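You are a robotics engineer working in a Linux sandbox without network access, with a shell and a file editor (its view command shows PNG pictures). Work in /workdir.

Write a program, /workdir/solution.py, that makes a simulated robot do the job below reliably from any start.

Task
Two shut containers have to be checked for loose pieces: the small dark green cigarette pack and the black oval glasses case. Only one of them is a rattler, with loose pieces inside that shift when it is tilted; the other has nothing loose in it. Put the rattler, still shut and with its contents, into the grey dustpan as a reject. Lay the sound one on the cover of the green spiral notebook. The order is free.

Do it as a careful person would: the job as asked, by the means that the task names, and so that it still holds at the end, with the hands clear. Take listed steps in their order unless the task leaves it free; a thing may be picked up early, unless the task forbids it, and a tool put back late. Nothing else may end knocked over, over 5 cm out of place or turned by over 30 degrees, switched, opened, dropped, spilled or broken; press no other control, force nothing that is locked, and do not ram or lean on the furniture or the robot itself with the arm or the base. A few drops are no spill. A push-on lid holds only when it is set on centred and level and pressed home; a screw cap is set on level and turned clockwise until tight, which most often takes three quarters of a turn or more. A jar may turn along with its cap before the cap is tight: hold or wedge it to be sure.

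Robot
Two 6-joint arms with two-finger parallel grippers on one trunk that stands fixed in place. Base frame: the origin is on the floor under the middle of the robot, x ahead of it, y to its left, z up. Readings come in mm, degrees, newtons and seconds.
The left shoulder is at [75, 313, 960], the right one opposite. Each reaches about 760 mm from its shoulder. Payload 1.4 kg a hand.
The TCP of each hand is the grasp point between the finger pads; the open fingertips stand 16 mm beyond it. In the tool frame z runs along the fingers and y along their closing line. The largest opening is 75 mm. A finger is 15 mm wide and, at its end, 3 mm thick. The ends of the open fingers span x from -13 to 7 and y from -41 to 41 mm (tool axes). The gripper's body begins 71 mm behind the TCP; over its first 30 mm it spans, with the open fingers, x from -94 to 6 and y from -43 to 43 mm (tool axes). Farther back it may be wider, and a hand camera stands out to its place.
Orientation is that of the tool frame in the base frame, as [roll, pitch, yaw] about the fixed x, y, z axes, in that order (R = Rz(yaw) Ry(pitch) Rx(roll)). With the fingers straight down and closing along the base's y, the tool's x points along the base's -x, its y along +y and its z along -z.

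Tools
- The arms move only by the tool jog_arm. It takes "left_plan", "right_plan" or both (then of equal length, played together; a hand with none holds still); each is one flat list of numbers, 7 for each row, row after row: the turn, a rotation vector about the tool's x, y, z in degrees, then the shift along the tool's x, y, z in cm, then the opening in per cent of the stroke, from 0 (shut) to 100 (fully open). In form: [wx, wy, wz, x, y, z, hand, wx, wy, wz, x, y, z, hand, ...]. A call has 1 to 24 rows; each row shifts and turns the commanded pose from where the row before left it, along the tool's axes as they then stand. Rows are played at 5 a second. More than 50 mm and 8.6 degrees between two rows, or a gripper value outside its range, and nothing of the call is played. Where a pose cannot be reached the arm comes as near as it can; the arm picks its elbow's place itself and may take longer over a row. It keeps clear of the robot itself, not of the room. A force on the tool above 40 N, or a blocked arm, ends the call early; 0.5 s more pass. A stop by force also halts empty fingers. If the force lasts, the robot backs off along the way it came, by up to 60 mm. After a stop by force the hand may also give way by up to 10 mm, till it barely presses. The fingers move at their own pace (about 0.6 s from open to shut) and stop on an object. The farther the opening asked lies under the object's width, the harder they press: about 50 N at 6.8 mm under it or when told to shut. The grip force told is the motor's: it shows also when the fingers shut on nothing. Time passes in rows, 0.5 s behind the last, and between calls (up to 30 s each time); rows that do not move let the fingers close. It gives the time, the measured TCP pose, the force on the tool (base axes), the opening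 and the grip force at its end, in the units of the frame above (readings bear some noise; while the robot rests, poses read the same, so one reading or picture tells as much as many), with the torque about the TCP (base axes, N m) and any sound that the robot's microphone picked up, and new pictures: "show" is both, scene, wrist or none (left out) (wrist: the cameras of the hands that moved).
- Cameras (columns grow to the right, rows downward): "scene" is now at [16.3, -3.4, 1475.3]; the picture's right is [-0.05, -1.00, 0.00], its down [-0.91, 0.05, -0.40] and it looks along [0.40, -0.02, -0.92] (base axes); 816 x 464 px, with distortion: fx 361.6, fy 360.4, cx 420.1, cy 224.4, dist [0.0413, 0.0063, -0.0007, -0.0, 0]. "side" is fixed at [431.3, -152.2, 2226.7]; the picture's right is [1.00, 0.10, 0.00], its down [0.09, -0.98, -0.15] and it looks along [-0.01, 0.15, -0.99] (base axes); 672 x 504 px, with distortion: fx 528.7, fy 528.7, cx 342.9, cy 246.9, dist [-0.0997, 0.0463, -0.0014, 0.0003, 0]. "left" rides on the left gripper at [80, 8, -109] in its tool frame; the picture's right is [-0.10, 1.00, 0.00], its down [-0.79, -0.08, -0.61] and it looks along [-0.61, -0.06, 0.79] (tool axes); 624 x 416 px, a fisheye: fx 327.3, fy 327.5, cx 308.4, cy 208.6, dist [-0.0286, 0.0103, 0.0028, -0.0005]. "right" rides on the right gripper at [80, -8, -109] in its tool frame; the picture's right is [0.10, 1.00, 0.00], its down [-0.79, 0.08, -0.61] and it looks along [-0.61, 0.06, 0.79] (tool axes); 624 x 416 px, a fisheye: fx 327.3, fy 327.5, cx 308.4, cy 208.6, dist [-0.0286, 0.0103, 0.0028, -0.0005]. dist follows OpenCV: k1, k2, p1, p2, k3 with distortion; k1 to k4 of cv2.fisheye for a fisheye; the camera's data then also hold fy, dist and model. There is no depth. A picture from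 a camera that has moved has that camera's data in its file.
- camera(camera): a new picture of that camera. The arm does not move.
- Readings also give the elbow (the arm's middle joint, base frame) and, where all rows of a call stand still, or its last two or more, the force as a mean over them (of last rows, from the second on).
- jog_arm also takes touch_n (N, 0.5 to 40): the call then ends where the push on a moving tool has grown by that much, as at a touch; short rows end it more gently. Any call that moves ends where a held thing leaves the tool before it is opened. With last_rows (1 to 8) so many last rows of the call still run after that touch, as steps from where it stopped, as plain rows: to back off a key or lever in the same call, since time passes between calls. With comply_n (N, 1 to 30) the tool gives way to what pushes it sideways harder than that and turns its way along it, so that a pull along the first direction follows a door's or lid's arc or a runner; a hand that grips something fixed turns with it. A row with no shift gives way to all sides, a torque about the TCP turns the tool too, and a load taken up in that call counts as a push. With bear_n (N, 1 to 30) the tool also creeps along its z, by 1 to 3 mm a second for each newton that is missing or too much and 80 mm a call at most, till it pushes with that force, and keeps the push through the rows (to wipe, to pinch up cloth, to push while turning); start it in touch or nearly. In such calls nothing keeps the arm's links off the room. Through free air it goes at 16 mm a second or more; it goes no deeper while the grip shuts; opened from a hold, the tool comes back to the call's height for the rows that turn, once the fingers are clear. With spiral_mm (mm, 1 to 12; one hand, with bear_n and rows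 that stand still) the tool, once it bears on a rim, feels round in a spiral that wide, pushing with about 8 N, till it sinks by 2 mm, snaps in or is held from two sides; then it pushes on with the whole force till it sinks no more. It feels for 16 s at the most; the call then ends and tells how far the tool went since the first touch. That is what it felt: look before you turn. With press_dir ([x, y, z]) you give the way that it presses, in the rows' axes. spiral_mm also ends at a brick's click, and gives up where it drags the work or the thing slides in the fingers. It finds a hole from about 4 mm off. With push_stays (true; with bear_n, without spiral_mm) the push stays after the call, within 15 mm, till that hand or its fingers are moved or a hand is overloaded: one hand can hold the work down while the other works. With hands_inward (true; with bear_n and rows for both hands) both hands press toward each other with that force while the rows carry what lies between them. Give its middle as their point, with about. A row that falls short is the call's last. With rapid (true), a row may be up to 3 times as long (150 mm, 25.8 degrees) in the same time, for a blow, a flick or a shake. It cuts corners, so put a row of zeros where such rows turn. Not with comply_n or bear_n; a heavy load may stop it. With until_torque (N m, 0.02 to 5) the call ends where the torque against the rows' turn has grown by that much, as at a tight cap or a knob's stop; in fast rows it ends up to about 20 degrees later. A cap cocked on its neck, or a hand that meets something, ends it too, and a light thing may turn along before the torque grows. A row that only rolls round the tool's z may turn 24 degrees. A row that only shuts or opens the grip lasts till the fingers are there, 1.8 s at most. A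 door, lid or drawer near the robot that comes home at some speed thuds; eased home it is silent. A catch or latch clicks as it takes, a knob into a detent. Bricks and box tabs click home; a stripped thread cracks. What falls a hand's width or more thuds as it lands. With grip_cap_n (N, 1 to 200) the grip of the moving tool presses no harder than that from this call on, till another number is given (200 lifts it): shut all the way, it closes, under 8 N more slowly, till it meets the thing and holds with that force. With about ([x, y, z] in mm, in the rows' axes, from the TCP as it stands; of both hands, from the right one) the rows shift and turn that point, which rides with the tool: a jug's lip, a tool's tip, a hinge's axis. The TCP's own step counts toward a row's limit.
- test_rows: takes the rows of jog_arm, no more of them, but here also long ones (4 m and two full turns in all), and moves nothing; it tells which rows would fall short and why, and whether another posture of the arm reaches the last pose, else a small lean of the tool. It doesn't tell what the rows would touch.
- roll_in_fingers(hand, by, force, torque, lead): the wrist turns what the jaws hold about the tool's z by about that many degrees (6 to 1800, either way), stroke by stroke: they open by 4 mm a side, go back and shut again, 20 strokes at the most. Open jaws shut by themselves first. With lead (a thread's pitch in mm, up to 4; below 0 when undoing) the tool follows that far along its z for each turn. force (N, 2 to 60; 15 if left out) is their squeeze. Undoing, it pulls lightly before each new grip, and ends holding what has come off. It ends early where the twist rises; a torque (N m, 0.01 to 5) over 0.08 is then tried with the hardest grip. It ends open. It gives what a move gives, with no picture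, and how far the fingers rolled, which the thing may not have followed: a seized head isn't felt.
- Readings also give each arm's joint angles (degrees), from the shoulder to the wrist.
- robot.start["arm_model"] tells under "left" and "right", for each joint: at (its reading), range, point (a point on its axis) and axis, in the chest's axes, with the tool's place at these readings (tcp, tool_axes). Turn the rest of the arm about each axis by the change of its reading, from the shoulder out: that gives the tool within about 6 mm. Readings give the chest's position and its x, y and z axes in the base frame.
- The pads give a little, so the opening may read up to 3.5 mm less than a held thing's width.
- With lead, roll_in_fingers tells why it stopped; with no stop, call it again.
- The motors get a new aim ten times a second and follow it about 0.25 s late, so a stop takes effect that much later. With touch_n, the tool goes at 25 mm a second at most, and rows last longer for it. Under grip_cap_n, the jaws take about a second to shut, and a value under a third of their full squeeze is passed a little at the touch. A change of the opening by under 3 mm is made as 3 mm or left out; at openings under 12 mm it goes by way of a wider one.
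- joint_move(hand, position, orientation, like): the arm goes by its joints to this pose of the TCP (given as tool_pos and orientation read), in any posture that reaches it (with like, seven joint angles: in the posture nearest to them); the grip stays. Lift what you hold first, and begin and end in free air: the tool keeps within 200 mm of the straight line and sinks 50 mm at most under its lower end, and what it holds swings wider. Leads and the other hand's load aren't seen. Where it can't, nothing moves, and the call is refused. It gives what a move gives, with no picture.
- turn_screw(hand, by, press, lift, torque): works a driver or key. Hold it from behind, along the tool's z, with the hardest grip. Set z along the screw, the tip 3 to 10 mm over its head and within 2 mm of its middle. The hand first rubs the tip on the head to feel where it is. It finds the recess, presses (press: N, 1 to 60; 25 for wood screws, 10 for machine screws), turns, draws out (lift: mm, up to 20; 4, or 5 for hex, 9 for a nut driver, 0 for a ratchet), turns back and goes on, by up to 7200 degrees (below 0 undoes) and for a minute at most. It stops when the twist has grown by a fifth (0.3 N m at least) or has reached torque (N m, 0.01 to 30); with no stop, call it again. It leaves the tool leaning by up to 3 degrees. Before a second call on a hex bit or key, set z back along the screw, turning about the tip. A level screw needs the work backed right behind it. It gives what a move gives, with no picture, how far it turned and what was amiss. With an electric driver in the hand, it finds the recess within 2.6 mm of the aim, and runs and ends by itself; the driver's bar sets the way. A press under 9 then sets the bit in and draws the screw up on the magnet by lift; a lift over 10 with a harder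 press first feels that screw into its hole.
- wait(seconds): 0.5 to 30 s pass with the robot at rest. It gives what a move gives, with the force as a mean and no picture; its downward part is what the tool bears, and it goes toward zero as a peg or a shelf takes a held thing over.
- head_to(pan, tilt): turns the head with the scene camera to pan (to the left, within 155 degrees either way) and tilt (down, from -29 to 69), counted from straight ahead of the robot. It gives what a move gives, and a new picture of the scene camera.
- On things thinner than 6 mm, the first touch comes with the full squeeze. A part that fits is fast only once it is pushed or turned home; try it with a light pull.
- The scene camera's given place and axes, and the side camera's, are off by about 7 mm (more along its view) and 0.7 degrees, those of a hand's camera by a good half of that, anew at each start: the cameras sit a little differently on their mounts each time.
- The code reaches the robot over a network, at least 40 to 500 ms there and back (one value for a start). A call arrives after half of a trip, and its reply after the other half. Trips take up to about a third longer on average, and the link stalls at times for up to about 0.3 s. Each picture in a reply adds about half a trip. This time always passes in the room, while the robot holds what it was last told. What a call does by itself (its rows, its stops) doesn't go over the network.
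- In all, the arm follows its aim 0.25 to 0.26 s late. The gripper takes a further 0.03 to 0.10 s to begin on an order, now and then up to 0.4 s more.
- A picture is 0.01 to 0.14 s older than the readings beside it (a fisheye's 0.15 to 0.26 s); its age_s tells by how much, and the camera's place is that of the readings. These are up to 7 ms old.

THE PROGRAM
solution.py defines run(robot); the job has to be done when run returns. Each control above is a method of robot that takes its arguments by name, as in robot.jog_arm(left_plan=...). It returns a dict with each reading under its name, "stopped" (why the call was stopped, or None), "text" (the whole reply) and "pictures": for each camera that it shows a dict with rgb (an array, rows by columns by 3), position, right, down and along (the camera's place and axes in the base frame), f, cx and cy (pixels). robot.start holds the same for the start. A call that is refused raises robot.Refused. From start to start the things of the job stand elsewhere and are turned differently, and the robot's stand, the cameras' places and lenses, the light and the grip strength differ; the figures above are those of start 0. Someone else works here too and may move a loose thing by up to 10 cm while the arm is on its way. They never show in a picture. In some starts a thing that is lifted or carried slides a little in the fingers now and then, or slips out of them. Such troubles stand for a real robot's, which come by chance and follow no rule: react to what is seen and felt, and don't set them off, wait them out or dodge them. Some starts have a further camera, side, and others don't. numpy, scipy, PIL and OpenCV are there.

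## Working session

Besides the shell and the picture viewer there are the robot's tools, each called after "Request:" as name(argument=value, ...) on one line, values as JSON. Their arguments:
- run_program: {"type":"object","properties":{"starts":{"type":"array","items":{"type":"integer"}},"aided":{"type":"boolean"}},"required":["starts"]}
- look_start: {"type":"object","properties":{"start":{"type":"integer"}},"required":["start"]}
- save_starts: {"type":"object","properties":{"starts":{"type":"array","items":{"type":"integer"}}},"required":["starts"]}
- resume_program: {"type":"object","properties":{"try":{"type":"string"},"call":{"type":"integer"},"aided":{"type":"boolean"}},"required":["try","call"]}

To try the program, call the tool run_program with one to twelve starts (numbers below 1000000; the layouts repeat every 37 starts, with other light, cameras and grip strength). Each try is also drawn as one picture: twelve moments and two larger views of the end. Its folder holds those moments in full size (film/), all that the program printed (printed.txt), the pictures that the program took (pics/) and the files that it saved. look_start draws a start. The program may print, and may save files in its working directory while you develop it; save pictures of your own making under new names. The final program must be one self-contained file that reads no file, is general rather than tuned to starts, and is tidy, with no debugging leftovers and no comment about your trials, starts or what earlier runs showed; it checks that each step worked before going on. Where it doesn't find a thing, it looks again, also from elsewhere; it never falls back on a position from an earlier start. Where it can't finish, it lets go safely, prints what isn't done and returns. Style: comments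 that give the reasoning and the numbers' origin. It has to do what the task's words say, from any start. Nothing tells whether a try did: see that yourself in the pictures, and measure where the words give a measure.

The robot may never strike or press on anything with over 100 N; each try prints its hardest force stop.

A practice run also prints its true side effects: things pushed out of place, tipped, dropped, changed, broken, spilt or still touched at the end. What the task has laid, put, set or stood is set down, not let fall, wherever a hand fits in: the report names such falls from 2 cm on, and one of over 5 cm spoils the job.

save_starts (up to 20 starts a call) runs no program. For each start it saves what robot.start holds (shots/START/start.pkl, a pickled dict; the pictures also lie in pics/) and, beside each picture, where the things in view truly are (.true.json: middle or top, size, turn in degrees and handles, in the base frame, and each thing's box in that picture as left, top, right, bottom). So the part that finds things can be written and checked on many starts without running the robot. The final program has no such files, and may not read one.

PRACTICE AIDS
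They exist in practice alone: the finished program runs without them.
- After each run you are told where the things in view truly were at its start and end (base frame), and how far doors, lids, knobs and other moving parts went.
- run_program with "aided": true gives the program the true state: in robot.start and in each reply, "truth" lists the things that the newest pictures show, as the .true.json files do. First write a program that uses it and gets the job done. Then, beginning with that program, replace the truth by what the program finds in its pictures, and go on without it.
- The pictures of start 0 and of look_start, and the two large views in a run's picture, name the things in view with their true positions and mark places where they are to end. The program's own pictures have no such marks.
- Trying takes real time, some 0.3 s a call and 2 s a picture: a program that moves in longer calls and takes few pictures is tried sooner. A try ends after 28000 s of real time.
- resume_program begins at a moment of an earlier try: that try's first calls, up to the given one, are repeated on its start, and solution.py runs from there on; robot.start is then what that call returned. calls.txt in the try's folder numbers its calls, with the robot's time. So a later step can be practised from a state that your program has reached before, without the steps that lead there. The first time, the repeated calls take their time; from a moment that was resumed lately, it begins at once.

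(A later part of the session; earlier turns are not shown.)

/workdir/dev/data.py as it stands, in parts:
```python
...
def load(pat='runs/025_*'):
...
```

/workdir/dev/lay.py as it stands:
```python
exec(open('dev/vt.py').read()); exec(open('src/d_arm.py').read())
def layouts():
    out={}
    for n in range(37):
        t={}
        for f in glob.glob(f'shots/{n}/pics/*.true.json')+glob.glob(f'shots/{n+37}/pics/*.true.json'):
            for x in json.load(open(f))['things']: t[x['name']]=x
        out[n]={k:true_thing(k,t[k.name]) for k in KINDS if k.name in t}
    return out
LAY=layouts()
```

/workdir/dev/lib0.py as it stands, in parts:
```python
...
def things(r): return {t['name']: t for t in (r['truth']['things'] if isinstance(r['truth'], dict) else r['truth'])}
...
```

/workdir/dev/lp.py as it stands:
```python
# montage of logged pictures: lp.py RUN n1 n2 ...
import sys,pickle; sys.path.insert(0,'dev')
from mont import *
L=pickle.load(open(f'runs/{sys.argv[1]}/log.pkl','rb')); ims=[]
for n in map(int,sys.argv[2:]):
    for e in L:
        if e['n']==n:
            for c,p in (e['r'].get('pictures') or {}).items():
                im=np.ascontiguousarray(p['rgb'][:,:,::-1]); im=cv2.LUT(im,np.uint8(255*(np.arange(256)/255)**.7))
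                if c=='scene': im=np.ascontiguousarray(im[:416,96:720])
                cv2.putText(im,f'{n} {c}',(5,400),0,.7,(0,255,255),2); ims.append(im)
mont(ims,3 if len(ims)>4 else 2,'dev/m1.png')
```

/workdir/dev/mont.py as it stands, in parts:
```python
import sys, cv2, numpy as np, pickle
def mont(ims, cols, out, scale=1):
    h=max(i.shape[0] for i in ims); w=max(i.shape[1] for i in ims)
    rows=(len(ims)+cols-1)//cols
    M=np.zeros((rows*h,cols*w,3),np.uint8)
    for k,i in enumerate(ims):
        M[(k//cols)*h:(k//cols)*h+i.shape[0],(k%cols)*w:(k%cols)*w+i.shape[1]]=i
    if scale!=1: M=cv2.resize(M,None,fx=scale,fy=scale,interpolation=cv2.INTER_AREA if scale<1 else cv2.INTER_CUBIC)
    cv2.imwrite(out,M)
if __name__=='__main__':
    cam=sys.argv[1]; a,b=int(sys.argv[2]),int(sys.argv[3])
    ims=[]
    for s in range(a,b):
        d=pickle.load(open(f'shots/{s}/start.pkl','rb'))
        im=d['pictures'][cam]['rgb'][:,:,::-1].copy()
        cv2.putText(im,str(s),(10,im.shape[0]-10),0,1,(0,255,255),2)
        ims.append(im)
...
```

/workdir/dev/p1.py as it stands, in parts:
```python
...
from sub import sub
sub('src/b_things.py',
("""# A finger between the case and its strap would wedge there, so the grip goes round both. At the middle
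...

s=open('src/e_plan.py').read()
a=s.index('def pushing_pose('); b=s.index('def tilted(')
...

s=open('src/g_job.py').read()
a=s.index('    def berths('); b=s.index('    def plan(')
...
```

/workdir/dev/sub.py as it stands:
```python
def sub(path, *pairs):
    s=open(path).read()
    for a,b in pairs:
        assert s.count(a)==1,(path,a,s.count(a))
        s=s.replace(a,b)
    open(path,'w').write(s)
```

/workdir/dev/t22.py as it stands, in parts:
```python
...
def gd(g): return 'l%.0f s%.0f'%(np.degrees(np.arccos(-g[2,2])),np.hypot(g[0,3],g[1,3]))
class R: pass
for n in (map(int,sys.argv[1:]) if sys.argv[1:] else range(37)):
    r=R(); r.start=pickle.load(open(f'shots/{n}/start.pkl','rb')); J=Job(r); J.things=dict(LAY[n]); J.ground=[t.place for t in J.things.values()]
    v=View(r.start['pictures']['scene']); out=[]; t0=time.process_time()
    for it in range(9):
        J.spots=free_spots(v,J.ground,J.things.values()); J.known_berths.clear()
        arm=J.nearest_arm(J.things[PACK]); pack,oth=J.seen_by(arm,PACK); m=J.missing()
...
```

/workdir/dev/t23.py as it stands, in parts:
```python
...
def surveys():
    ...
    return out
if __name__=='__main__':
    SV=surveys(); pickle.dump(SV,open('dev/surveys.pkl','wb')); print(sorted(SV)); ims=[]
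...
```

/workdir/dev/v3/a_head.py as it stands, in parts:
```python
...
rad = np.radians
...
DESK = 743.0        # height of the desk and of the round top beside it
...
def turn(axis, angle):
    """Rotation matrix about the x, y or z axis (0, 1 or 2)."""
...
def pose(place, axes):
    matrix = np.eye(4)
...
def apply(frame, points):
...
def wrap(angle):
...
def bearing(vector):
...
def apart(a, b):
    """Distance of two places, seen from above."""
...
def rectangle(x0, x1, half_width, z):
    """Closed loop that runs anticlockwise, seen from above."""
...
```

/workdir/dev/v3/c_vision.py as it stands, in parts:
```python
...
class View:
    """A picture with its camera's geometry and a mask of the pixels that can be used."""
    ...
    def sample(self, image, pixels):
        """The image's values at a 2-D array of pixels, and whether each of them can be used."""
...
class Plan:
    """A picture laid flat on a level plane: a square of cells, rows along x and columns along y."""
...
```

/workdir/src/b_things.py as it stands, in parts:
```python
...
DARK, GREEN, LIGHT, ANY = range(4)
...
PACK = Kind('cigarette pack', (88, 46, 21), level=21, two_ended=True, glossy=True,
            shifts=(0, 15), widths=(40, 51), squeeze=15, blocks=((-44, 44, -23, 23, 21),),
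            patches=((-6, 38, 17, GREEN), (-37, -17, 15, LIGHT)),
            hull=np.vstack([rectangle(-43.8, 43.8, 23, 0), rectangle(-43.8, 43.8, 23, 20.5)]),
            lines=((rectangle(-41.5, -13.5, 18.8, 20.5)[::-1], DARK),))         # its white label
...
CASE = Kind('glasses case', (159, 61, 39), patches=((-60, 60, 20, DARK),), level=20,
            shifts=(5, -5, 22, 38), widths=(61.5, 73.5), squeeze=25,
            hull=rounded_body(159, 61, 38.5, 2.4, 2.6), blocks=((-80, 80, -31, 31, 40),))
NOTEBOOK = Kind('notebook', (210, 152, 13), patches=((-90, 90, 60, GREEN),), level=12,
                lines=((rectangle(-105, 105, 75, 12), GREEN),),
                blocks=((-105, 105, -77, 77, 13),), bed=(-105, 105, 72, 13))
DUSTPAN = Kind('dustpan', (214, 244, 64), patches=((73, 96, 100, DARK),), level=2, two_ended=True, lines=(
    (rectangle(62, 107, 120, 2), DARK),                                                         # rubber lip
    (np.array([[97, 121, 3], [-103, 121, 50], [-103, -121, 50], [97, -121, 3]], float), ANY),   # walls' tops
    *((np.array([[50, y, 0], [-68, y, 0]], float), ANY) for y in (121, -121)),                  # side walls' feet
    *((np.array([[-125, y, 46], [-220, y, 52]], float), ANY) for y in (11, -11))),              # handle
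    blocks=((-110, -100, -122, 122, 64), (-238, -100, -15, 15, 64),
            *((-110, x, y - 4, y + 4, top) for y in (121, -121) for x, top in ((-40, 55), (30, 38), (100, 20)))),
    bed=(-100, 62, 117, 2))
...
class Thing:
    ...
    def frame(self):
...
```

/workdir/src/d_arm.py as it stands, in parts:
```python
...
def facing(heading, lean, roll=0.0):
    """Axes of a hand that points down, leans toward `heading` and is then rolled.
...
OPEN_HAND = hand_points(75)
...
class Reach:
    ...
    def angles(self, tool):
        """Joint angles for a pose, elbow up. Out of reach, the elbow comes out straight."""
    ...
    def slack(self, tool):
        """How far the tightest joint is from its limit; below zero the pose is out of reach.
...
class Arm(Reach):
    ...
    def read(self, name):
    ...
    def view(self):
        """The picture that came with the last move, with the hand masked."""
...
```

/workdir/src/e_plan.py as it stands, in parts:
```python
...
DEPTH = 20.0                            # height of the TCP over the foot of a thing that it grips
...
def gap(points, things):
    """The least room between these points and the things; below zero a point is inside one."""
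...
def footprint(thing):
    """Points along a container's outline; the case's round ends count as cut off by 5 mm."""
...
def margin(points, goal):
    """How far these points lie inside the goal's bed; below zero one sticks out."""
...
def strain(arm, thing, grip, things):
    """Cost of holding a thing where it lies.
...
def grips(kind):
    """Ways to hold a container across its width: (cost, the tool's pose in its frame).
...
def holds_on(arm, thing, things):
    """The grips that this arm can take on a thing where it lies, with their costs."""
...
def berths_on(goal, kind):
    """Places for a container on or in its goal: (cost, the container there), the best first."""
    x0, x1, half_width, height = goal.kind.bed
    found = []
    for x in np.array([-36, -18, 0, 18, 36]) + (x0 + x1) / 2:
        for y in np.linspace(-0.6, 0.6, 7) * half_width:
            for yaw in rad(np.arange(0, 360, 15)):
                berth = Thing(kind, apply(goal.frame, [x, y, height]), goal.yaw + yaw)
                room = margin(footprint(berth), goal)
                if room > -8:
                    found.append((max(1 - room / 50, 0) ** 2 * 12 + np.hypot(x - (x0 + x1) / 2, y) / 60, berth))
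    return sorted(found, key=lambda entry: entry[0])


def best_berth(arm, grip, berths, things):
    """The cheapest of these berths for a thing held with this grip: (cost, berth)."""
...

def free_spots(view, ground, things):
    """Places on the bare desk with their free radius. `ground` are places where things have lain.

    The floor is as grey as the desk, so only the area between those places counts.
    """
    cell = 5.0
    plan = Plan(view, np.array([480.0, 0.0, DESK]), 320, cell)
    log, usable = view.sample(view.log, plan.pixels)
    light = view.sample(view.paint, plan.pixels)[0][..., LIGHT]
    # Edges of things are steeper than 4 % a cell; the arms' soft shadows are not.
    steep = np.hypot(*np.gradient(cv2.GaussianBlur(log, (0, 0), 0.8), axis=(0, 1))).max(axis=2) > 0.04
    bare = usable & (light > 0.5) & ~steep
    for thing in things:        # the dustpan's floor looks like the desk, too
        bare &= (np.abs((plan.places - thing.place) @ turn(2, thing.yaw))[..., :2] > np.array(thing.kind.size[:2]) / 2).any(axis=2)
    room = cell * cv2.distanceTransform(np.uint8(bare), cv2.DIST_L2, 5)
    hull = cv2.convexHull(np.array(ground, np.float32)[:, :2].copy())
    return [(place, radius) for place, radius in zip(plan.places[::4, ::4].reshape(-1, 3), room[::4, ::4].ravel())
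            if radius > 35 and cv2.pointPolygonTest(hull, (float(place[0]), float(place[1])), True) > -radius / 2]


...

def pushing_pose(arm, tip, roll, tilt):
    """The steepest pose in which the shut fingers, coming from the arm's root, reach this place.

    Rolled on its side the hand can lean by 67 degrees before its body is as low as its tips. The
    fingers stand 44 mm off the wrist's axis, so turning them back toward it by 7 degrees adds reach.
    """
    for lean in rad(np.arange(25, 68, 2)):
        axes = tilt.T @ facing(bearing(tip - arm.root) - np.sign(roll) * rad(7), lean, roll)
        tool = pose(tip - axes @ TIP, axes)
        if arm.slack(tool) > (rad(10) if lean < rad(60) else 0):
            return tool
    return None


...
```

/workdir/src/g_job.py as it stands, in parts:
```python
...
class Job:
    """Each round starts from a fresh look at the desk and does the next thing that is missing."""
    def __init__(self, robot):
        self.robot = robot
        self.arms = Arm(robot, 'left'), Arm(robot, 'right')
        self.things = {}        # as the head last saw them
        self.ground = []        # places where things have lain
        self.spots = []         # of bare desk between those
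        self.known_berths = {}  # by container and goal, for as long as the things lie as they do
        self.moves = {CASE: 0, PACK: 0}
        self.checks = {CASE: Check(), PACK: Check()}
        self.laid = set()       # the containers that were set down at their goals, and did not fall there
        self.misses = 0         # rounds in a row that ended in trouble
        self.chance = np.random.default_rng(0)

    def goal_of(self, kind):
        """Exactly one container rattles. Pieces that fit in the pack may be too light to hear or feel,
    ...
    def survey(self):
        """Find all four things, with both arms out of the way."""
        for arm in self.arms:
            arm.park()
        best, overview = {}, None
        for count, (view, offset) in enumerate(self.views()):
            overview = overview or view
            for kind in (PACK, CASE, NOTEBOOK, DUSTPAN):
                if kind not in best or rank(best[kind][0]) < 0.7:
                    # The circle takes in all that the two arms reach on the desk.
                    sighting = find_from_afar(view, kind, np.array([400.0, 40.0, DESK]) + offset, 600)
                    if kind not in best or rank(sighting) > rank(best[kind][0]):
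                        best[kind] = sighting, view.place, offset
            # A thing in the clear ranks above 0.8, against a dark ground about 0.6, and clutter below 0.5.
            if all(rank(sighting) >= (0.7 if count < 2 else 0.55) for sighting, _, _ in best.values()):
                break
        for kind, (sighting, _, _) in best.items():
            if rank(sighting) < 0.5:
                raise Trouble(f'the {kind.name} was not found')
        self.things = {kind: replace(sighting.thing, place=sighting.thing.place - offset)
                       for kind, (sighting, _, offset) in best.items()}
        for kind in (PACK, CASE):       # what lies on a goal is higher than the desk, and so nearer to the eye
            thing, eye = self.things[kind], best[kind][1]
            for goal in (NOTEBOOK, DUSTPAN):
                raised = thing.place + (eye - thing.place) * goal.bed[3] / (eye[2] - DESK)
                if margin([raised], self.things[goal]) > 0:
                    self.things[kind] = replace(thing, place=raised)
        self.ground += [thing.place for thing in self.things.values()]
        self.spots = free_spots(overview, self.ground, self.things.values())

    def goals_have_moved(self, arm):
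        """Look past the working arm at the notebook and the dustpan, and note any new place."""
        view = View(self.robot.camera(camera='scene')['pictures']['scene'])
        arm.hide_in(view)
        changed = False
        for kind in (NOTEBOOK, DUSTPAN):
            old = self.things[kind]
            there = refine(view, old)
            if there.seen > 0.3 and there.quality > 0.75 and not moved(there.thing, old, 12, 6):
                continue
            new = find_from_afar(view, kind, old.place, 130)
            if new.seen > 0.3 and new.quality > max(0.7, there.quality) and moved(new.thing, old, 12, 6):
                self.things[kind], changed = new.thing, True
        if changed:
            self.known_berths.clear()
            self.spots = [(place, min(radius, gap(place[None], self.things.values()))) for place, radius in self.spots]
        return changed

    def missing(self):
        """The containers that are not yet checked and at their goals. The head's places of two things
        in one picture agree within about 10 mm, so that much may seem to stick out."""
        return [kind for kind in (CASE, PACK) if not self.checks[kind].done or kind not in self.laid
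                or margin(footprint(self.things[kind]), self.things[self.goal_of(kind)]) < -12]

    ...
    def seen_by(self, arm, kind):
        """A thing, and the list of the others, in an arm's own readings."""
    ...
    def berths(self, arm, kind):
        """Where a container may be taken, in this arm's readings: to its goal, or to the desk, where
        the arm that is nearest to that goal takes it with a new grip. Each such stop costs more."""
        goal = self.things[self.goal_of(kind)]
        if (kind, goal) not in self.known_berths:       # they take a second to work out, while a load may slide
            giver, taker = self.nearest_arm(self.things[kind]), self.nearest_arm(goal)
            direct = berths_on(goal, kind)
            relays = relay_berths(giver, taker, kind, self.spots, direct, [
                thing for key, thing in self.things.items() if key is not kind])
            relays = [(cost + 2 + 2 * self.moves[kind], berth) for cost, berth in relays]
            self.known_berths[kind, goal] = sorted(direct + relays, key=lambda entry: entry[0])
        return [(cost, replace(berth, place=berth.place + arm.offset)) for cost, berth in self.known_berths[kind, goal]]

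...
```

View /workdir/dev/m1.png

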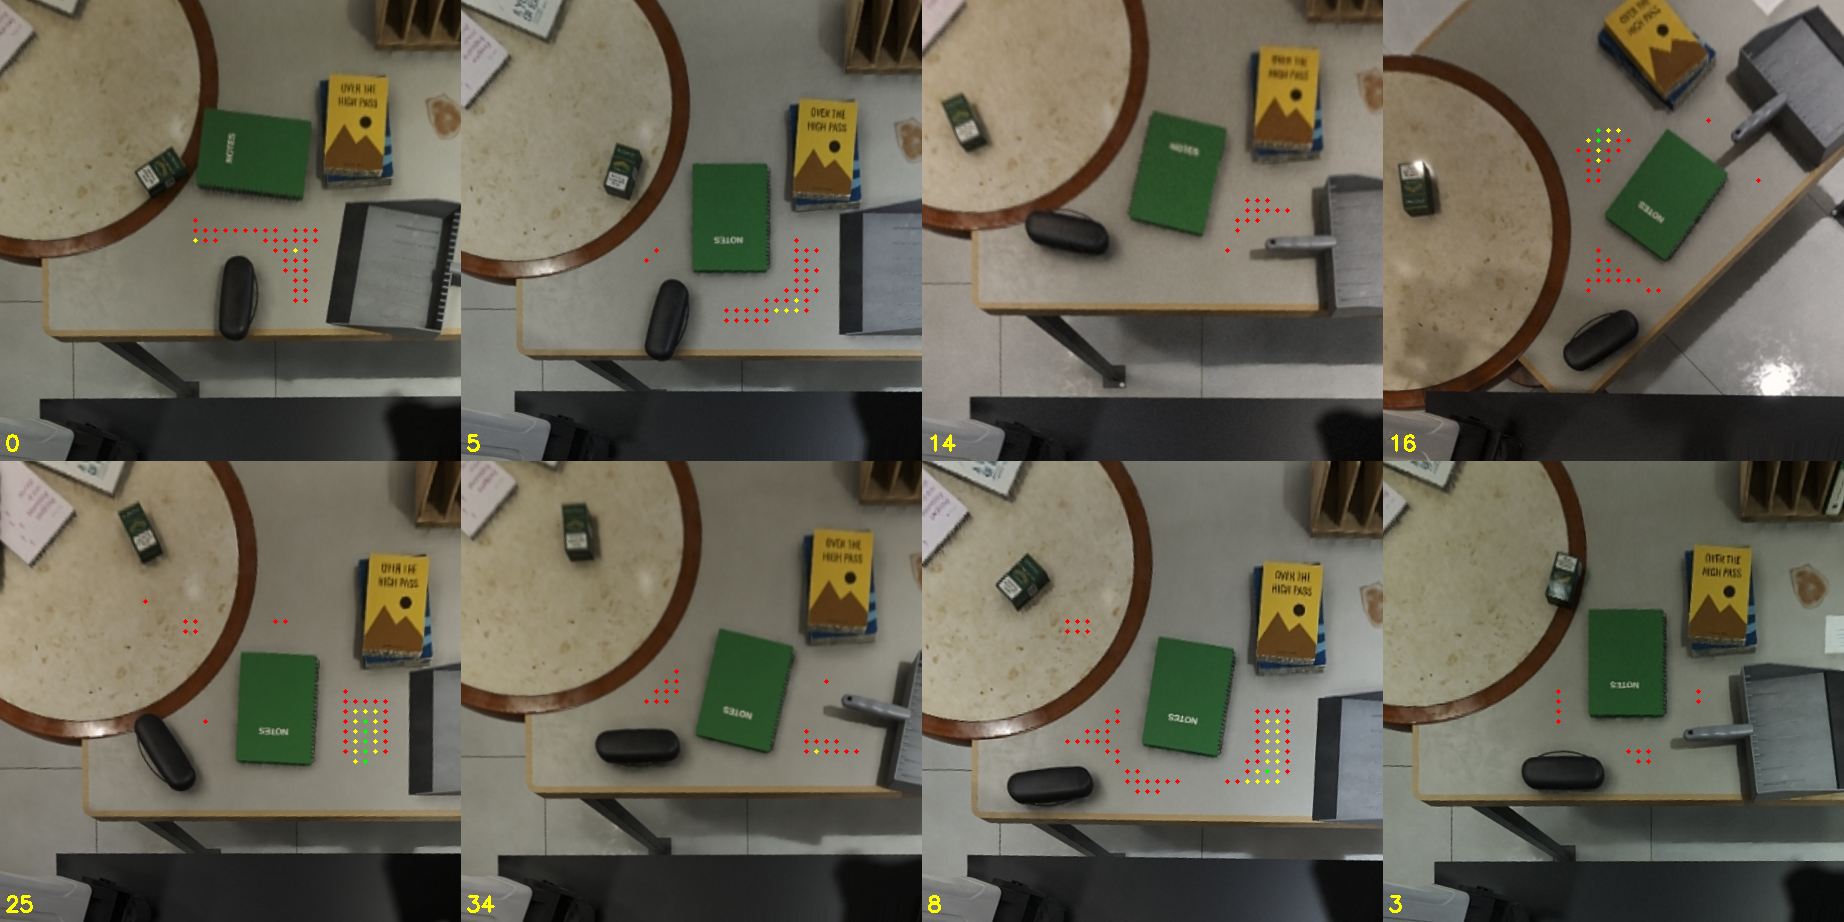

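```bash
cd /workdir; cat > dev/p2.py <<'E'
import sys; sys.path.insert(0,'dev')
from sub import sub
s=open('src/e_plan.py').read()
a=s.index('def free_spots('); b=s.index('def pushing_pose(')
s=s[:a]+'''def bare_berths(view, ground, lifted, things):
    """Places on the bare desk for a container, each with the room that is left around it.

    The floor is as grey as the desk, so only the area about `ground` counts, where things have lain.
    """
    cell = 5.0
    plan = Plan(view, np.array([480.0, 0.0, DESK]), 460, cell)
    log, usable = view.sample(view.log, plan.pixels)
    light = view.sample(view.paint, plan.pixels)[0][..., LIGHT]

    def covered(thing, rim):
        inside = np.abs((plan.places - thing.place) @ turn(2, thing.yaw))[..., :2] < np.array(thing.kind.size[:2]) / 2 + rim
        return inside.all(axis=2)

    # Edges of things are steeper than 4 % a cell; the arms' soft shadows are not.
    steep = np.hypot(*np.gradient(cv2.GaussianBlur(log, (0, 0), 0.8), axis=(0, 1))).max(axis=2) > 0.04
    bare = usable & (light > 0.5) & ~steep | covered(lifted, 25)        # the rim takes in its shadow and what it hides
    for thing in things:        # the dustpan's floor looks like the desk, too
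        bare &= ~covered(thing, 0)
    room = cell * cv2.distanceTransform(np.uint8(bare), cv2.DIST_L2, 5)
    hull = cv2.convexHull(np.array(ground, np.float32)[:, :2].copy())
    spots = np.array([place for place, radius in zip(plan.places[20:-20:3, 20:-20:3].reshape(-1, 3), room[20:-20:3, 20:-20:3].flat)
                      if cv2.pointPolygonTest(hull, (float(place[0]), float(place[1])), True) > -0.8 * radius])
    found = []
    for yaw in rad(np.arange(0, 180, 15)):
        outline = footprint(Thing(lifted.kind, np.zeros(3), yaw))
        cells = np.round((spots.reshape(-1, 1, 3) + outline - plan.places[0, 0]) / cell).astype(int)
        found.append([(least, Thing(lifted.kind, spot, yaw))
                      for spot, least in zip(spots, room[cells[..., 0], cells[..., 1]].min(axis=1)) if least >= cell])
    return found


def relay_berths(giver, taker, kind, choices, berths, things):
    """Of these places on the desk, those from which the taker can go on to one of the berths."""
    onward = [(cost + best_berth(taker, grip, berths, things)[0], grip) for cost, grip in grips(kind)]
    onward = sorted([(cost, grip) for cost, grip in onward if cost < np.inf], key=lambda entry: entry[0])[:16]

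    def cramped(room):      # the open fingers stand out by up to 20 mm
        return max(1 - room / 30, 0) ** 2 * 10

    def far(place):         # a hand leans out easily from 380 to 520 mm
        return sum(max(abs(apart(place, arm.root) - 450) - 70, 0) for arm in (taker, giver)) / 40

    found = []
    for alike in choices:
        for room, berth in sorted(alike, key=lambda entry: cramped(entry[0]) + far(entry[1].place))[:18:2]:
            if gap(footprint(berth), things) > 8:
                cost = cramped(room) + min([np.inf] + [cost + strain(taker, berth, grip, things) for cost, grip in onward])
                found += [(cost, berth), (cost, replace(berth, yaw=berth.yaw + np.pi))]
    return found


'''+s[b:]
open('src/e_plan.py','w').write(s)
sub('src/e_plan.py',('''each with the room that is left around it.
''','''each with the room that is left around it: a list for each turn.
'''))
sub('src/g_job.py',
("""        self.spots = []         # of bare desk between those
""","""        self.overview = None    # the head's last picture with nothing in the way
"""),
("""        best, overview = {}, None
""","""        best, self.overview = {}, None
"""),
("overview = overview or view","self.overview = self.overview or view"),
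("""        self.spots = free_spots(overview, self.ground, self.things.values())
""","""        self.ground += list(apply(self.things[NOTEBOOK].frame, rectangle(-90, 90, 60, 0)))
"""),
("""        if changed:
            self.known_berths.clear()
            self.spots = [(place, min(radius, gap(place[None], self.things.values()))) for place, radius in self.spots]
""","""        if changed:
            self.known_berths.clear()
"""),
("""            direct = berths_on(goal, kind)
            relays = relay_berths(giver, taker, kind, self.spots, direct, [
                thing for key, thing in self.things.items() if key is not kind])
""","""            others = [thing for key, thing in self.things.items() if key is not kind]
            direct, choices = berths_on(goal, kind), bare_berths(self.overview, self.ground, self.things[kind], others)
            relays = relay_berths(giver, taker, kind, choices, direct, others)
"""))
sub('dev/t22.py',("J.spots=free_spots(v,J.ground,J.things.values()); J.known_berths.clear()","J.overview=v; J.known_berths.clear(); J.ground+=list(apply(J.things[NOTEBOOK].frame, rectangle(-90, 90, 60, 0)))"),
("v=View(r.start['pictures']['scene']);","v=View(SV.get(n,r.start['pictures']['scene']));"),("class R: pass","class R: pass\nSV=pickle.load(open('dev/surveys.pkl','rb'))"))
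E
python dev/p2.py; python dev/t22.py 0 1 3 4 5 8 9 12 14 16 18 19 21 25 34 7 15 20
```

```text
0 Gl l40 s5 0.0/0.8 m-3|Cl l35 s0 0.0/0.0 m40 1s
1 645|574|521|Gr l35 s5 0.0/0.0 m30|Cl l10 s0 1.9/0.0 [405. -60.]|Cr l10 s0 0.0/0.2 m49 2s
3 615|543|Gl l20 s5 0.0/0.0 m30|Cl l40 s0 0.2/0.6 m33 1s
4 519|Gl l20 s5 1.8/0.0 m30|Cl l0 s0 1.1/0.0 [375. -60.]|Cr l10 s0 0.0/0.2 m49 1s
5 Gl l20 s5 0.0/0.0 m30|Cl l28 s0 0.0/0.0 [375. -75.]|Cr l10 s0 0.0/0.2 m49 1s
8 597|534|Gl l10 s5 0.0/0.0 m30|Cl l28 s0 0.4/0.0 [360. -60.]|Cr l10 s0 0.0/0.2 m49 2s
9 652|589|522|Gl l0 s5 0.0/0.0 m30|Cl l0 s0 1.0/0.0 [375. 195.]|Cr l28 s0 1.1/0.0 m49 2s
12 Gl l10 s5 0.0/0.4 m30|Cl l10 s0 0.0/0.0 [345. -45.]|Cr l10 s0 0.0/0.2 m49 1s
14 618|546|Gl l35 s5 0.0/0.0 m30|Cl l20 s0 0.2/0.0 [450. 135.]|Cr l28 s15 0.0/0.0 m47 2s
16 Gl l28 s5 0.8/0.3 m30|Cl l28 s0 0.0/0.0 [435. 165.]|Cr l45 s0 0.0/5.8 m-1 4s
18 541|519|Gl l40 s5 0.0/0.6 m30|Cl l20 s0 0.0/0.0 [420. -60.]|Cr l10 s0 0.0/0.2 m49 2s
19 603|532|Gl l20 s5 0.0/0.0 m30|Cl l0 s0 2.3/0.1 [405.  15.]|Cr l10 s0 0.1/0.2 m49 1s
21 717|669|601|Gl l28 s5 0.0/0.1 m30|Cl l35 s0 0.7/0.0 [405. -75.]|Cr l10 s0 0.0/0.2 m49 2s
25 720|675|604|Gl l0 s5 0.0/0.1 m30|Cl l35 s0 0.0/0.0 [390. -90.]|Cr l10 s0 0.0/0.2 m49 2s
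34 735|696|625|Gl l20 s5 0.0/0.0 m30|Cl l35 s15 0.1/1.7 [ 390. -105.]|Cr l10 s0 0.0/0.2 m47 1s
7 544|519|Gl l28 s5 0.2/1.1 m30|Cl l20 s0 0.0/0.0 [345. -30.]|Cr l10 s0 0.0/0.2 m49 1s
15 637|567|521|Gl l28 s5 0.0/0.2 m30|Cl l28 s15 4.1/4.5 m4 1s
20 645|578|Gl l10 s22 1.9/0.8 m30|Cl l35 s15 0.0/0.4 m32 1s
```

```bash
cd /workdir; cat > dev/t24.py <<'E'
src=open('dev/t22.py').read(); exec(src[:src.index('for n in (map')])
def job(n):
    r=R(); r.start=pickle.load(open(f'shots/{n}/start.pkl','rb')); J=Job(r); J.things=dict(LAY[n]); J.ground=[t.place for t in J.things.values()]
    J.overview=View(SV.get(n,r.start['pictures']['scene'])); J.ground+=list(apply(J.things[NOTEBOOK].frame, rectangle(-90, 90, 60, 0))); return J
if __name__=='__main__':
    J=job(0); arm=J.arms[0]; t,oth=J.seen_by(arm,CASE); B=J.berths(arm,CASE); goal=J.things[NOTEBOOK]
    print(t.place,np.degrees(t.yaw),goal.place,np.degrees(goal.yaw))
    rel=[(c,b) for c,b in B if b.place[2]<750]; print(len(rel),[(round(c,1),b.place[:2],round(np.degrees(b.yaw))) for c,b in rel[:4]])
    for c,g in sorted(holds_on(arm,t,oth),key=lambda x:x[0])[:9]:
        c1,b1=best_berth(arm,g,[x for x in B if x[1].place[2]>750],oth); c2,b2=best_berth(arm,g,rel,oth); print(gd(g),'%.1f direct %.1f relay %.1f'%(c,c1,c2))
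    for n in range(37):
        D=LAY[n][DUSTPAN]; c=apply(D.frame,[-19,0,0]); print(n,'%.0f/%.0f'%(apart(c,[60,-300]),apart(c,[60,300])),'y%.0f'%np.degrees(wrap(D.yaw-bearing(c-[60,-300,0]))),end=' | ')
E
python dev/t24.py
```

```text
[372. 119. 743.] -6.000000000000001 [658.  85. 743.] 83.0
216 [(np.float64(19.4), array([435.,  30.]), 0), (np.float64(19.4), array([435.,  30.]), 180), (np.float64(19.4), array([435.,  60.]), 0), (np.float64(19.4), array([435.,  60.]), 180)]
l0 s5 0.1 direct inf relay 19.4
l0 s5 0.1 direct inf relay 19.4
l10 s5 0.3 direct inf relay 19.4
l10 s5 0.3 direct inf relay 19.4
l20 s5 0.8 direct inf relay 19.4
l20 s5 0.8 direct inf relay 19.4
l28 s5 1.4 direct inf relay 19.4
l35 s5 2.1 direct inf relay 19.4
l0 s22 2.5 direct inf relay 19.4
0 385/621 y65 | 1 378/720 y91 | 2 324/764 y121 | 3 388/629 y-97 | 4 364/678 y86 | 5 364/678 y86 | 6 351/673 y81 | 7 364/721 y94 | 8 320/678 y88 | 9 414/706 y86 | 10 364/678 y86 | 11 392/685 y81 | 12 341/661 y80 | 13 371/636 y78 | 14 413/717 y-88 | 15 420/666 y79 | 16 733/910 y-52 | 17 343/650 y78 | 18 346/730 y100 | 19 393/622 y75 | 20 296/639 y81 | 21 414/706 y86 | 22 321/742 y103 | 23 321/742 y103 | 24 325/751 y107 | 25 364/721 y94 | 26 420/666 y79 | 27 392/794 y93 | 28 352/633 y-105 | 29 423/686 y-105 | 30 420/666 y79 | 31 371/636 y78 | 32 342/671 y81 | 33 385/622 y-106 | 34 365/760 y-90 | 35 381/727 y-76 | 36 377/693 y-80 | 
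```

```bash
cd /workdir; cat > dev/t25.py <<'E'
src=open('dev/t24.py').read(); exec(src[:src.index("if __name__")])
J=job(16); arm=J.arms[1]; D=J.things[DUSTPAN]; oth=J.seen_by(arm,PACK)[1]
print(D.place,np.degrees(D.yaw),'root in pan frame',apply(np.linalg.inv(D.frame),arm.root))
for lean in (20,28,35,40,45):
  for shift in (0,15,28):
    g=pose([-shift,0,DEPTH],facing(0,rad(lean))); best=(-99,)
    for x in range(-80,70,10):
      for y in range(-100,101,10):
        for yaw in rad(np.arange(0,110,10)):
            b=Thing(PACK,apply(D.frame,[x,y,2]),D.yaw+yaw); T=b.frame@g
            if arm.angles(T)[2]<arm.LOW[2]: continue
            m=margin(footprint(b),D); room=gap(apply(T,OPEN_HAND),[D]); sc=min(m,room,np.degrees(arm.slack(T))*2+10)
            if sc>best[0] and arm.slack(T)>0: best=(sc,x,y,np.degrees(yaw),m,room,np.degrees(arm.slack(T)))
    print(lean,shift,np.array(best))
E
python dev/t25.py
```

```text
[ 803. -257.  743.] -48.00000000000001 root in pan frame [-465. -581.  217.]
20 0 [-99]
20 15 [-99]
20 28 [-99]
28 0 [-99]
28 15 [ -31.  -80. -100.   50.  -31.    1.    1.]
28 28 [-22. -80. -90.  70. -22.  -2.   1.]
35 0 [-21. -70. -90.  50. -21.   3.   1.]
35 15 [-11. -60. -80.  50. -11.   3.   2.]
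35 28 [ -1. -50. -70.  50.  -1.   1.   0.]
40 0 [ -9. -60. -80.  40.  -9.  -2.   4.]
40 15 [ -1. -70. -70.  80.  -0.  -1.   4.]
40 28 [  2. -40. -70.  30.   5.   2.   4.]
45 0 [  1. -40. -70.  40.   1.   4.   2.]
45 15 [  2. -30. -60.  40.  11.   2.   3.]
45 28 [  3. -20. -70.  30.   5.   3.  10.]
```

```bash
cd /workdir; python - <<'E'
import sys; sys.path.insert(0,'dev')
from sub import sub
sub('src/b_things.py',("""            *((-110, x, y - 4, y + 4, top) for y in (121, -121) for x, top in ((-40, 55), (30, 38), (100, 20)))),""",
"""            *((-110, x, y - 3, y + 3, 34 - 0.235 * x) for y in (121, -121) for x in range(-80, 101, 20))),"""),
("shifts=(0, 15)","shifts=(0, 14, 26)"))
E
python dev/t25.py | tail -9; python dev/lp.py 033_start16 3; python - <<'E'
import pickle,cv2
p=pickle.load(open('/workdir/dev/surveys.pkl','rb'))[16]['rgb'][:,:,::-1]
q=pickle.load(open('/workdir/shots/4/start.pkl','rb'))['pictures']['right']['rgb'][:,:,::-1]
import numpy as np
cv2.imwrite('/workdir/dev/m1.png',np.hstack([p[:416],q]))
E
```

```text
35 0 [-21. -70. -90.  50. -21.   3.   1.]
35 15 [-11. -60. -80.  50. -11.   3.   2.]
35 28 [ -1. -50. -70.  50.  -1.   1.   0.]
40 0 [ -9. -60. -80.  40.  -9.  -1.   4.]
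40 15 [ -1. -70. -70.  80.  -0.  -1.   4.]
40 28 [  2. -40. -70.  30.   5.   2.   4.]
45 0 [  1. -40. -70.  40.   1.   4.   2.]
45 15 [  2. -30. -60.  40.  11.   2.   3.]
45 28 [  4. -20. -70.  30.   5.   4.  10.]
```

View /workdir/dev/m1.png

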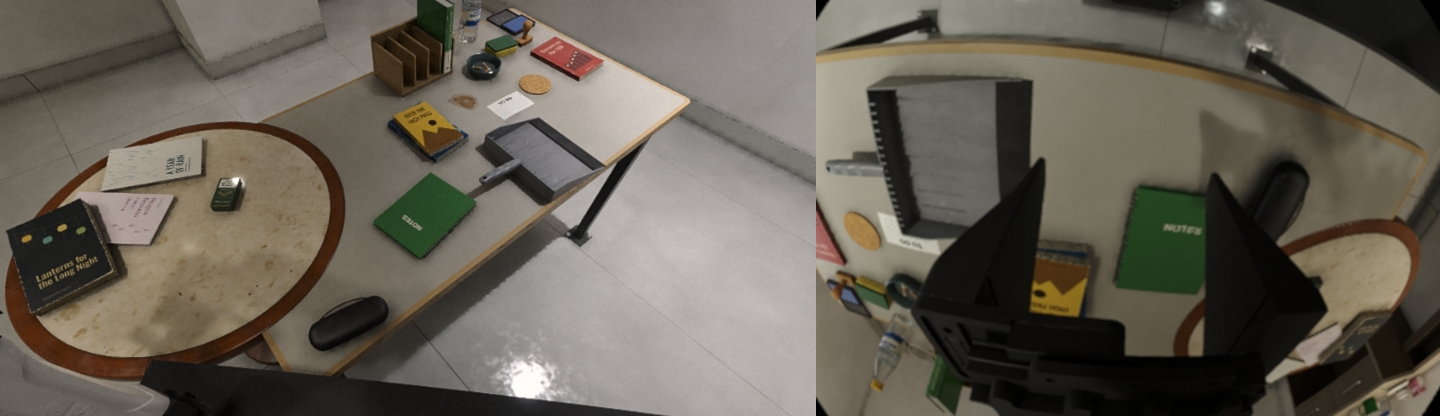

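```bash
cd /workdir; python - <<'E'
import sys; sys.path.insert(0,'dev')
from sub import sub
sub('src/e_plan.py',("""    for x in np.array([-36, -18, 0, 18, 36]) + (x0 + x1) / 2:
        for y in np.linspace(-0.6, 0.6, 7) * half_width:
            for yaw in rad(np.arange(0, 360, 15)):
                berth = Thing(kind, apply(goal.frame, [x, y, height]), goal.yaw + yaw)
                room = margin(footprint(berth), goal)
                if room > -8:
""","""    for yaw in goal.yaw + rad(np.arange(0, 360, 15)):
        outline = footprint(Thing(kind, np.zeros(3), yaw))
        for x in np.arange(-45, 46, 15) + (x0 + x1) / 2:
            for y in np.linspace(-0.7, 0.7, 11) * half_width:
                berth = Thing(kind, apply(goal.frame, [x, y, height]), yaw)
                room = margin(outline + berth.place, goal)
                if room > (-8 if goal.kind is NOTEBOOK else 0):     # an end may overhang the cover, but not a wall
"""))
sub('src/g_job.py',("""in one picture agree within about 10 mm, so that much may seem to stick out.\"\"\"""","""in one picture agree within about 10 mm, so that much more may seem to stick out than was planned.\"\"\""""),
("self.things[self.goal_of(kind)]) < -12]","self.things[self.goal_of(kind)]) < -18]"))
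E
python dev/t22.py 0 16 15 3; dev/build.sh dev/tail.py
```

```text
0 Gl l40 s5 0.0/0.6 m-3|Cl l35 s0 0.0/0.4 m40 2s
16 Gl l28 s5 0.8/0.1 m30|Cl l28 s0 0.0/0.0 [435. 165.]|Cr l45 s26 0.1/7.4 m20 7s
15 637|567|521|Gl l28 s5 0.0/0.2 m30|Cl l28 s26 4.4/4.7 m20 2s
3 615|543|Gl l20 s5 0.0/0.0 m30|Cl l35 s0 0.2/1.9 m33 2s
```

Request:
run_program(starts=[0,5,16,21,34], aided=true)

```text
start 0: the program ran to its end; ended at 159 s after 77 calls; force stops 0; side effects: none; picture: runs/036_start0/film.png
truly, at the start (base frame, mm): cigarette pack middle [619.0, 269.0, 753.0], turned -146.0 degrees; dustpan middle [423.0, -243.0, 775.0], turned 80.0 degrees; glasses case middle [372.0, 119.0, 763.0], turned -6.0 degrees; notebook middle [658.0, 85.0, 749.0], turned -7.0 degrees
truly, at the end (base frame, mm): cigarette pack middle [619.0, 269.0, 753.0], turned -146.0 degrees; dustpan middle [423.0, -243.0, 775.0], turned 80.0 degrees; glasses case middle [612.0, 118.0, 776.0], turned -67.0 degrees; notebook middle [658.0, 85.0, 749.0], turned -7.0 degrees; cigarette pack lid middle [642.0, 234.0, 756.0], turned to -0.0 degrees (shut 0.0, open 150.0); cover of the yellow paperback book middle [698.0, -112.0, 775.0], turned to -0.0 degrees (shut 0.0, open 180.0); front half of the yellow paperback book middle [698.0, -112.0, 772.0], turned to -0.0 degrees (shut 0.0, open 180.0); yellow paperback book middle [698.0, -112.0, 765.0], turned -94.0 degrees; cover of the blue paperback book middle [700.0, -115.0, 760.0], turned to -0.0 degrees (shut 0.0, open 180.0); front half of the blue paperback book middle [700.0, -115.0, 756.0], turned to -0.0 degrees (shut 0.0, open 180.0); blue paperback book middle [700.0, -115.0, 747.0], turned -86.0 degrees
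truly, parts that move: cigarette pack lid turns from 0 (shut) to 150 (open) degrees: -0 at the start, -0 to -0 on the way, -0 at the end; cover of the yellow paperback book turns from 0 (shut) to 180 (open) degrees: -0 at the start, -0 to -0 on the way, -0 at the end; front half of the yellow paperback book turns from 0 (shut) to 180 (open) degrees: -0 at the start, -0 to -0 on the way, -0 at the end; cover of the blue paperback book turns from 0 (shut) to 180 (open) degrees: -0 at the start, -0 to -0 on the way, -0 at the end; front half of the blue paperback book turns from 0 (shut) to 180 (open) degrees: -0 at the start, -0 to -0 on the way, -0 at the end
Looking again: the glasses case has been moved.
Looking again: left arm: it did not get to where it was sent.
Looking again: left arm: it did not get to where it was sent.
Looking again: left arm: it did not get to where it was sent.
Looking again: left arm: it did not get to where it was sent.
Looking again: left arm: it did not get to where it was sent.
Tilted the glasses case: nothing was heard or felt.
Looking again: left arm: stopped in row 1 (left hand): the held thing left the tool; the commanded pose is now the measured one.
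Looking again: left arm: the glasses case is no longer in the fingers.
Not done: the glasses case is not set down at its goal.
Not done: the cigarette pack is not checked and sorted.

start 5: the program ran to its end; ended at 162 s after 82 calls; force stops 0; side effects: none; picture: runs/036_start5/film.png
truly, at the start (base frame, mm): cigarette pack middle [613.0, 287.0, 753.0], turned -107.0 degrees; dustpan middle [423.0, -318.0, 775.0], turned 90.0 degrees; glasses case middle [321.0, 196.0, 763.0], turned -15.0 degrees; notebook middle [530.0, 70.0, 749.0], turned 90.0 degrees; cover of the yellow paperback book middle [648.0, -112.0, 775.0], turned to -0.0 degrees (shut 0.0, open 180.0); front half of the yellow paperback book middle [648.0, -112.0, 772.0], turned to -0.0 degrees (shut 0.0, open 180.0); yellow paperback book middle [648.0, -112.0, 765.0], turned -94.0 degrees; cover of the blue paperback book middle [650.0, -115.0, 760.0], turned to -0.0 degrees (shut 0.0, open 180.0); front half of the blue paperback book middle [650.0, -115.0, 756.0], turned to -0.0 degrees (shut 0.0, open 180.0)
truly, at the end (base frame, mm): cigarette pack middle [416.0, -248.0, 758.0], turned -89.0 degrees; dustpan middle [423.0, -319.0, 775.0], turned 90.0 degrees; glasses case middle [520.0, 73.0, 776.0], turned -4.0 degrees; notebook middle [530.0, 70.0, 749.0], turned 90.0 degrees
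truly, parts that move: cover of the yellow paperback book turns from 0 (shut) to 180 (open) degrees: -0 at the start, -0 to -0 on the way, -0 at the end; front half of the yellow paperback book turns from 0 (shut) to 180 (open) degrees: -0 at the start, -0 to -0 on the way, -0 at the end; cover of the blue paperback book turns from 0 (shut) to 180 (open) degrees: -0 at the start, -0 to -0 on the way, -0 at the end; front half of the blue paperback book turns from 0 (shut) to 180 (open) degrees: -0 at the start, -0 to -0 on the way, -0 at the end; cigarette pack lid turns from 0 (shut) to 150 (open) degrees: -0 at the start, -0 to 1.9 on the way, 0 at the end; cover of the pale pink paperback book turns from 0 (shut) to 180 (open) degrees: -0 at the start, -0 to -0 on the way, -0 at the end; front half of the pale pink paperback book turns from 0 (shut) to 180 (open) degrees: -0 at the start, -0 to -0 on the way, -0 at the end; cover of the white paperback book turns from 0 (shut) to 180 (open) degrees: -0 at the start, -0 to -0 on the way, -0 at the end
Looking again: the glasses case has been moved.
Tilted the glasses case: nothing was heard or felt.
Tilted the cigarette pack: nothing was heard or felt.
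Done: the glasses case lies on the notebook and the cigarette pack lies in the dustpan.

start 16: the program ran to its end; ended at 288 s after 116 calls; force stops 0; side effects: none; picture: runs/036_start16/film.png
truly, at the start (base frame, mm): cigarette pack middle [582.0, 526.0, 753.0], turned 97.0 degrees; dustpan middle [760.0, -209.0, 775.0], turned -48.0 degrees; glasses case middle [284.0, 161.0, 763.0], turned 123.0 degrees; notebook middle [573.0, 37.0, 749.0], turned 54.0 degrees; cigarette pack lid middle [541.0, 521.0, 756.0], turned to -0.0 degrees (shut 0.0, open 150.0)
truly, at the end (base frame, mm): cigarette pack middle [397.0, 127.0, 753.0], turned 89.0 degrees; dustpan middle [760.0, -209.0, 775.0], turned -48.0 degrees; glasses case middle [578.0, 31.0, 776.0], turned 144.0 degrees; notebook middle [573.0, 37.0, 749.0], turned 54.0 degrees; cigarette pack lid middle [355.0, 127.0, 756.0], turned to -0.0 degrees (shut 0.0, open 150.0); cover of the black paperback book middle [379.0, 788.0, 771.0], turned to -0.0 degrees (shut 0.0, open 180.0); front half of the black paperback book middle [380.0, 788.0, 765.0], turned to -0.0 degrees (shut 0.0, open 180.0); black paperback book middle [380.0, 788.0, 755.0], turned -46.0 degrees
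truly, parts that move: cigarette pack lid turns from 0 (shut) to 150 (open) degrees: -0 at the start, -0 to 0.1 on the way, -0 at the end; cover of the black paperback book turns from 0 (shut) to 180 (open) degrees: -0 at the start, -0 to -0 on the way, -0 at the end; front half of the black paperback book turns from 0 (shut) to 180 (open) degrees: -0 at the start, -0 to -0 on the way, -0 at the end; cover of the yellow paperback book turns from 0 (shut) to 180 (open) degrees: -0 at the start, -0 to -0 on the way, -0 at the end; front half of the yellow paperback book turns from 0 (shut) to 180 (open) degrees: -0 at the start, -0 to -0 on the way, -0 at the end; cover of the blue paperback book turns from 0 (shut) to 180 (open) degrees: -0 at the start, -0 to -0 on the way, -0 at the end; front half of the blue paperback book turns from 0 (shut) to 180 (open) degrees: -0 at the start, -0 to -0 on the way, -0 at the end; cover of the pale pink paperback book turns from 0 (shut) to 180 (open) degrees: -0 at the start, -0 to -0 on the way, -0 at the end
Looking again: the glasses case has been moved.
Tilted the glasses case: nothing was heard or felt.
Tilted the cigarette pack: nothing was heard or felt.
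Looking again: right arm: the cigarette pack is no longer in the fingers.
Looking again: right arm: it did not get to where it was sent.
Looking again: right arm: it did not get to where it was sent.
Looking again: right arm: it did not get to where it was sent.
Looking again: right arm: it did not get to where it was sent.
Looking again: right arm: it did not get to where it was sent.
Looking again: right arm: it did not get to where it was sent.
Looking again: right arm: it did not get to where it was sent.
Not done: the cigarette pack is not set down at its goal.

start 21: the program ran to its end; ended at 180 s after 99 calls; force stops 0; side effects: none; picture: runs/036_start21/film.png
truly, at the start (base frame, mm): cigarette pack middle [790.0, 406.0, 753.0], turned -144.0 degrees; dustpan middle [473.0, -318.0, 775.0], turned 90.0 degrees; glasses case middle [359.0, 366.0, 763.0], turned 85.0 degrees; notebook middle [591.0, 79.0, 749.0], turned 109.0 degrees
truly, at the end (base frame, mm): cigarette pack middle [472.0, -267.0, 757.0], turned -109.0 degrees; dustpan middle [471.0, -321.0, 775.0], turned 90.0 degrees; glasses case middle [582.0, 94.0, 776.0], turned 31.0 degrees; notebook middle [591.0, 79.0, 749.0], turned 109.0 degrees
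truly, parts that move: cigarette pack lid turns from 0 (shut) to 150 (open) degrees: -0 at the start, -0 to 1 on the way, 0 at the end; cover of the pale pink paperback book turns from 0 (shut) to 180 (open) degrees: -0 at the start, -0 to -0 on the way, -0 at the end; front half of the pale pink paperback book turns from 0 (shut) to 180 (open) degrees: -0 at the start, -0 to -0 on the way, -0 at the end; cover of the white paperback book turns from 0 (shut) to 180 (open) degrees: -0 at the start, -0 to -0 on the way, -0 at the end; front half of the white paperback book turns from 0 (shut) to 180 (open) degrees: -0 at the start, -0 to -0 on the way, -0 at the end; cover of the black paperback book turns from 0 (shut) to 180 (open) degrees: -0 at the start, -0 to -0 on the way, -0 at the end; front half of the black paperback book turns from 0 (shut) to 180 (open) degrees: -0 at the start, -0 to -0 on the way, -0 at the end; cover of the yellow paperback book turns from 0 (shut) to 180 (open) degrees: -0 at the start, -0 to -0 on the way, -0 at the end
Tilted the glasses case: nothing was heard or felt.
Tilted the cigarette pack: nothing was heard or felt.
Done: the glasses case lies on the notebook and the cigarette pack lies in the dustpan.

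start 34: the program ran to its end; ended at 224 s after 117 calls; force stops 0; side effects: none; picture: runs/036_start34/film.png
truly, at the start (base frame, mm): cigarette pack middle [800.0, 342.0, 753.0], turned -86.0 degrees; dustpan middle [427.0, -325.0, 775.0], turned -101.0 degrees; glasses case middle [391.0, 227.0, 763.0], turned -88.0 degrees; notebook middle [503.0, 19.0, 749.0], turned 76.0 degrees
truly, at the end (base frame, mm): cigarette pack middle [433.0, -373.0, 757.0], turned 89.0 degrees; dustpan middle [427.0, -325.0, 775.0], turned -101.0 degrees; glasses case middle [512.0, 30.0, 776.0], turned -18.0 degrees; notebook middle [503.0, 19.0, 749.0], turned 76.0 degrees; cigarette pack lid middle [392.0, -372.0, 760.0], turned to 0.0 degrees (shut 0.0, open 150.0)
truly, parts that move: cigarette pack lid turns from 0 (shut) to 150 (open) degrees: -0 at the start, -0 to -0 on the way, 0 at the end; cover of the pale pink paperback book turns from 0 (shut) to 180 (open) degrees: -0 at the start, -0 to -0 on the way, -0 at the end; front half of the pale pink paperback book turns from 0 (shut) to 180 (open) degrees: -0 at the start, -0 to -0 on the way, -0 at the end; cover of the white paperback book turns from 0 (shut) to 180 (open) degrees: -0 at the start, -0 to -0 on the way, -0 at the end; front half of the white paperback book turns from 0 (shut) to 180 (open) degrees: -0 at the start, -0 to -0 on the way, -0 at the end; cover of the black paperback book turns from 0 (shut) to 180 (open) degrees: -0 at the start, -0 to -0 on the way, -0 at the end; front half of the black paperback book turns from 0 (shut) to 180 (open) degrees: -0 at the start, -0 to -0 on the way, -0 at the end; cover of the yellow paperback book turns from 0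 (shut) to 180 (open) degrees: -0 at the start, -0 to -0 on the way, -0 at the end
Looking again: the glasses case has been moved.
Tilted the glasses case: nothing was heard or felt.
Tilted the cigarette pack: nothing was heard or felt.
Done: the glasses case lies on the notebook and the cigarette pack lies in the dustpan.
```

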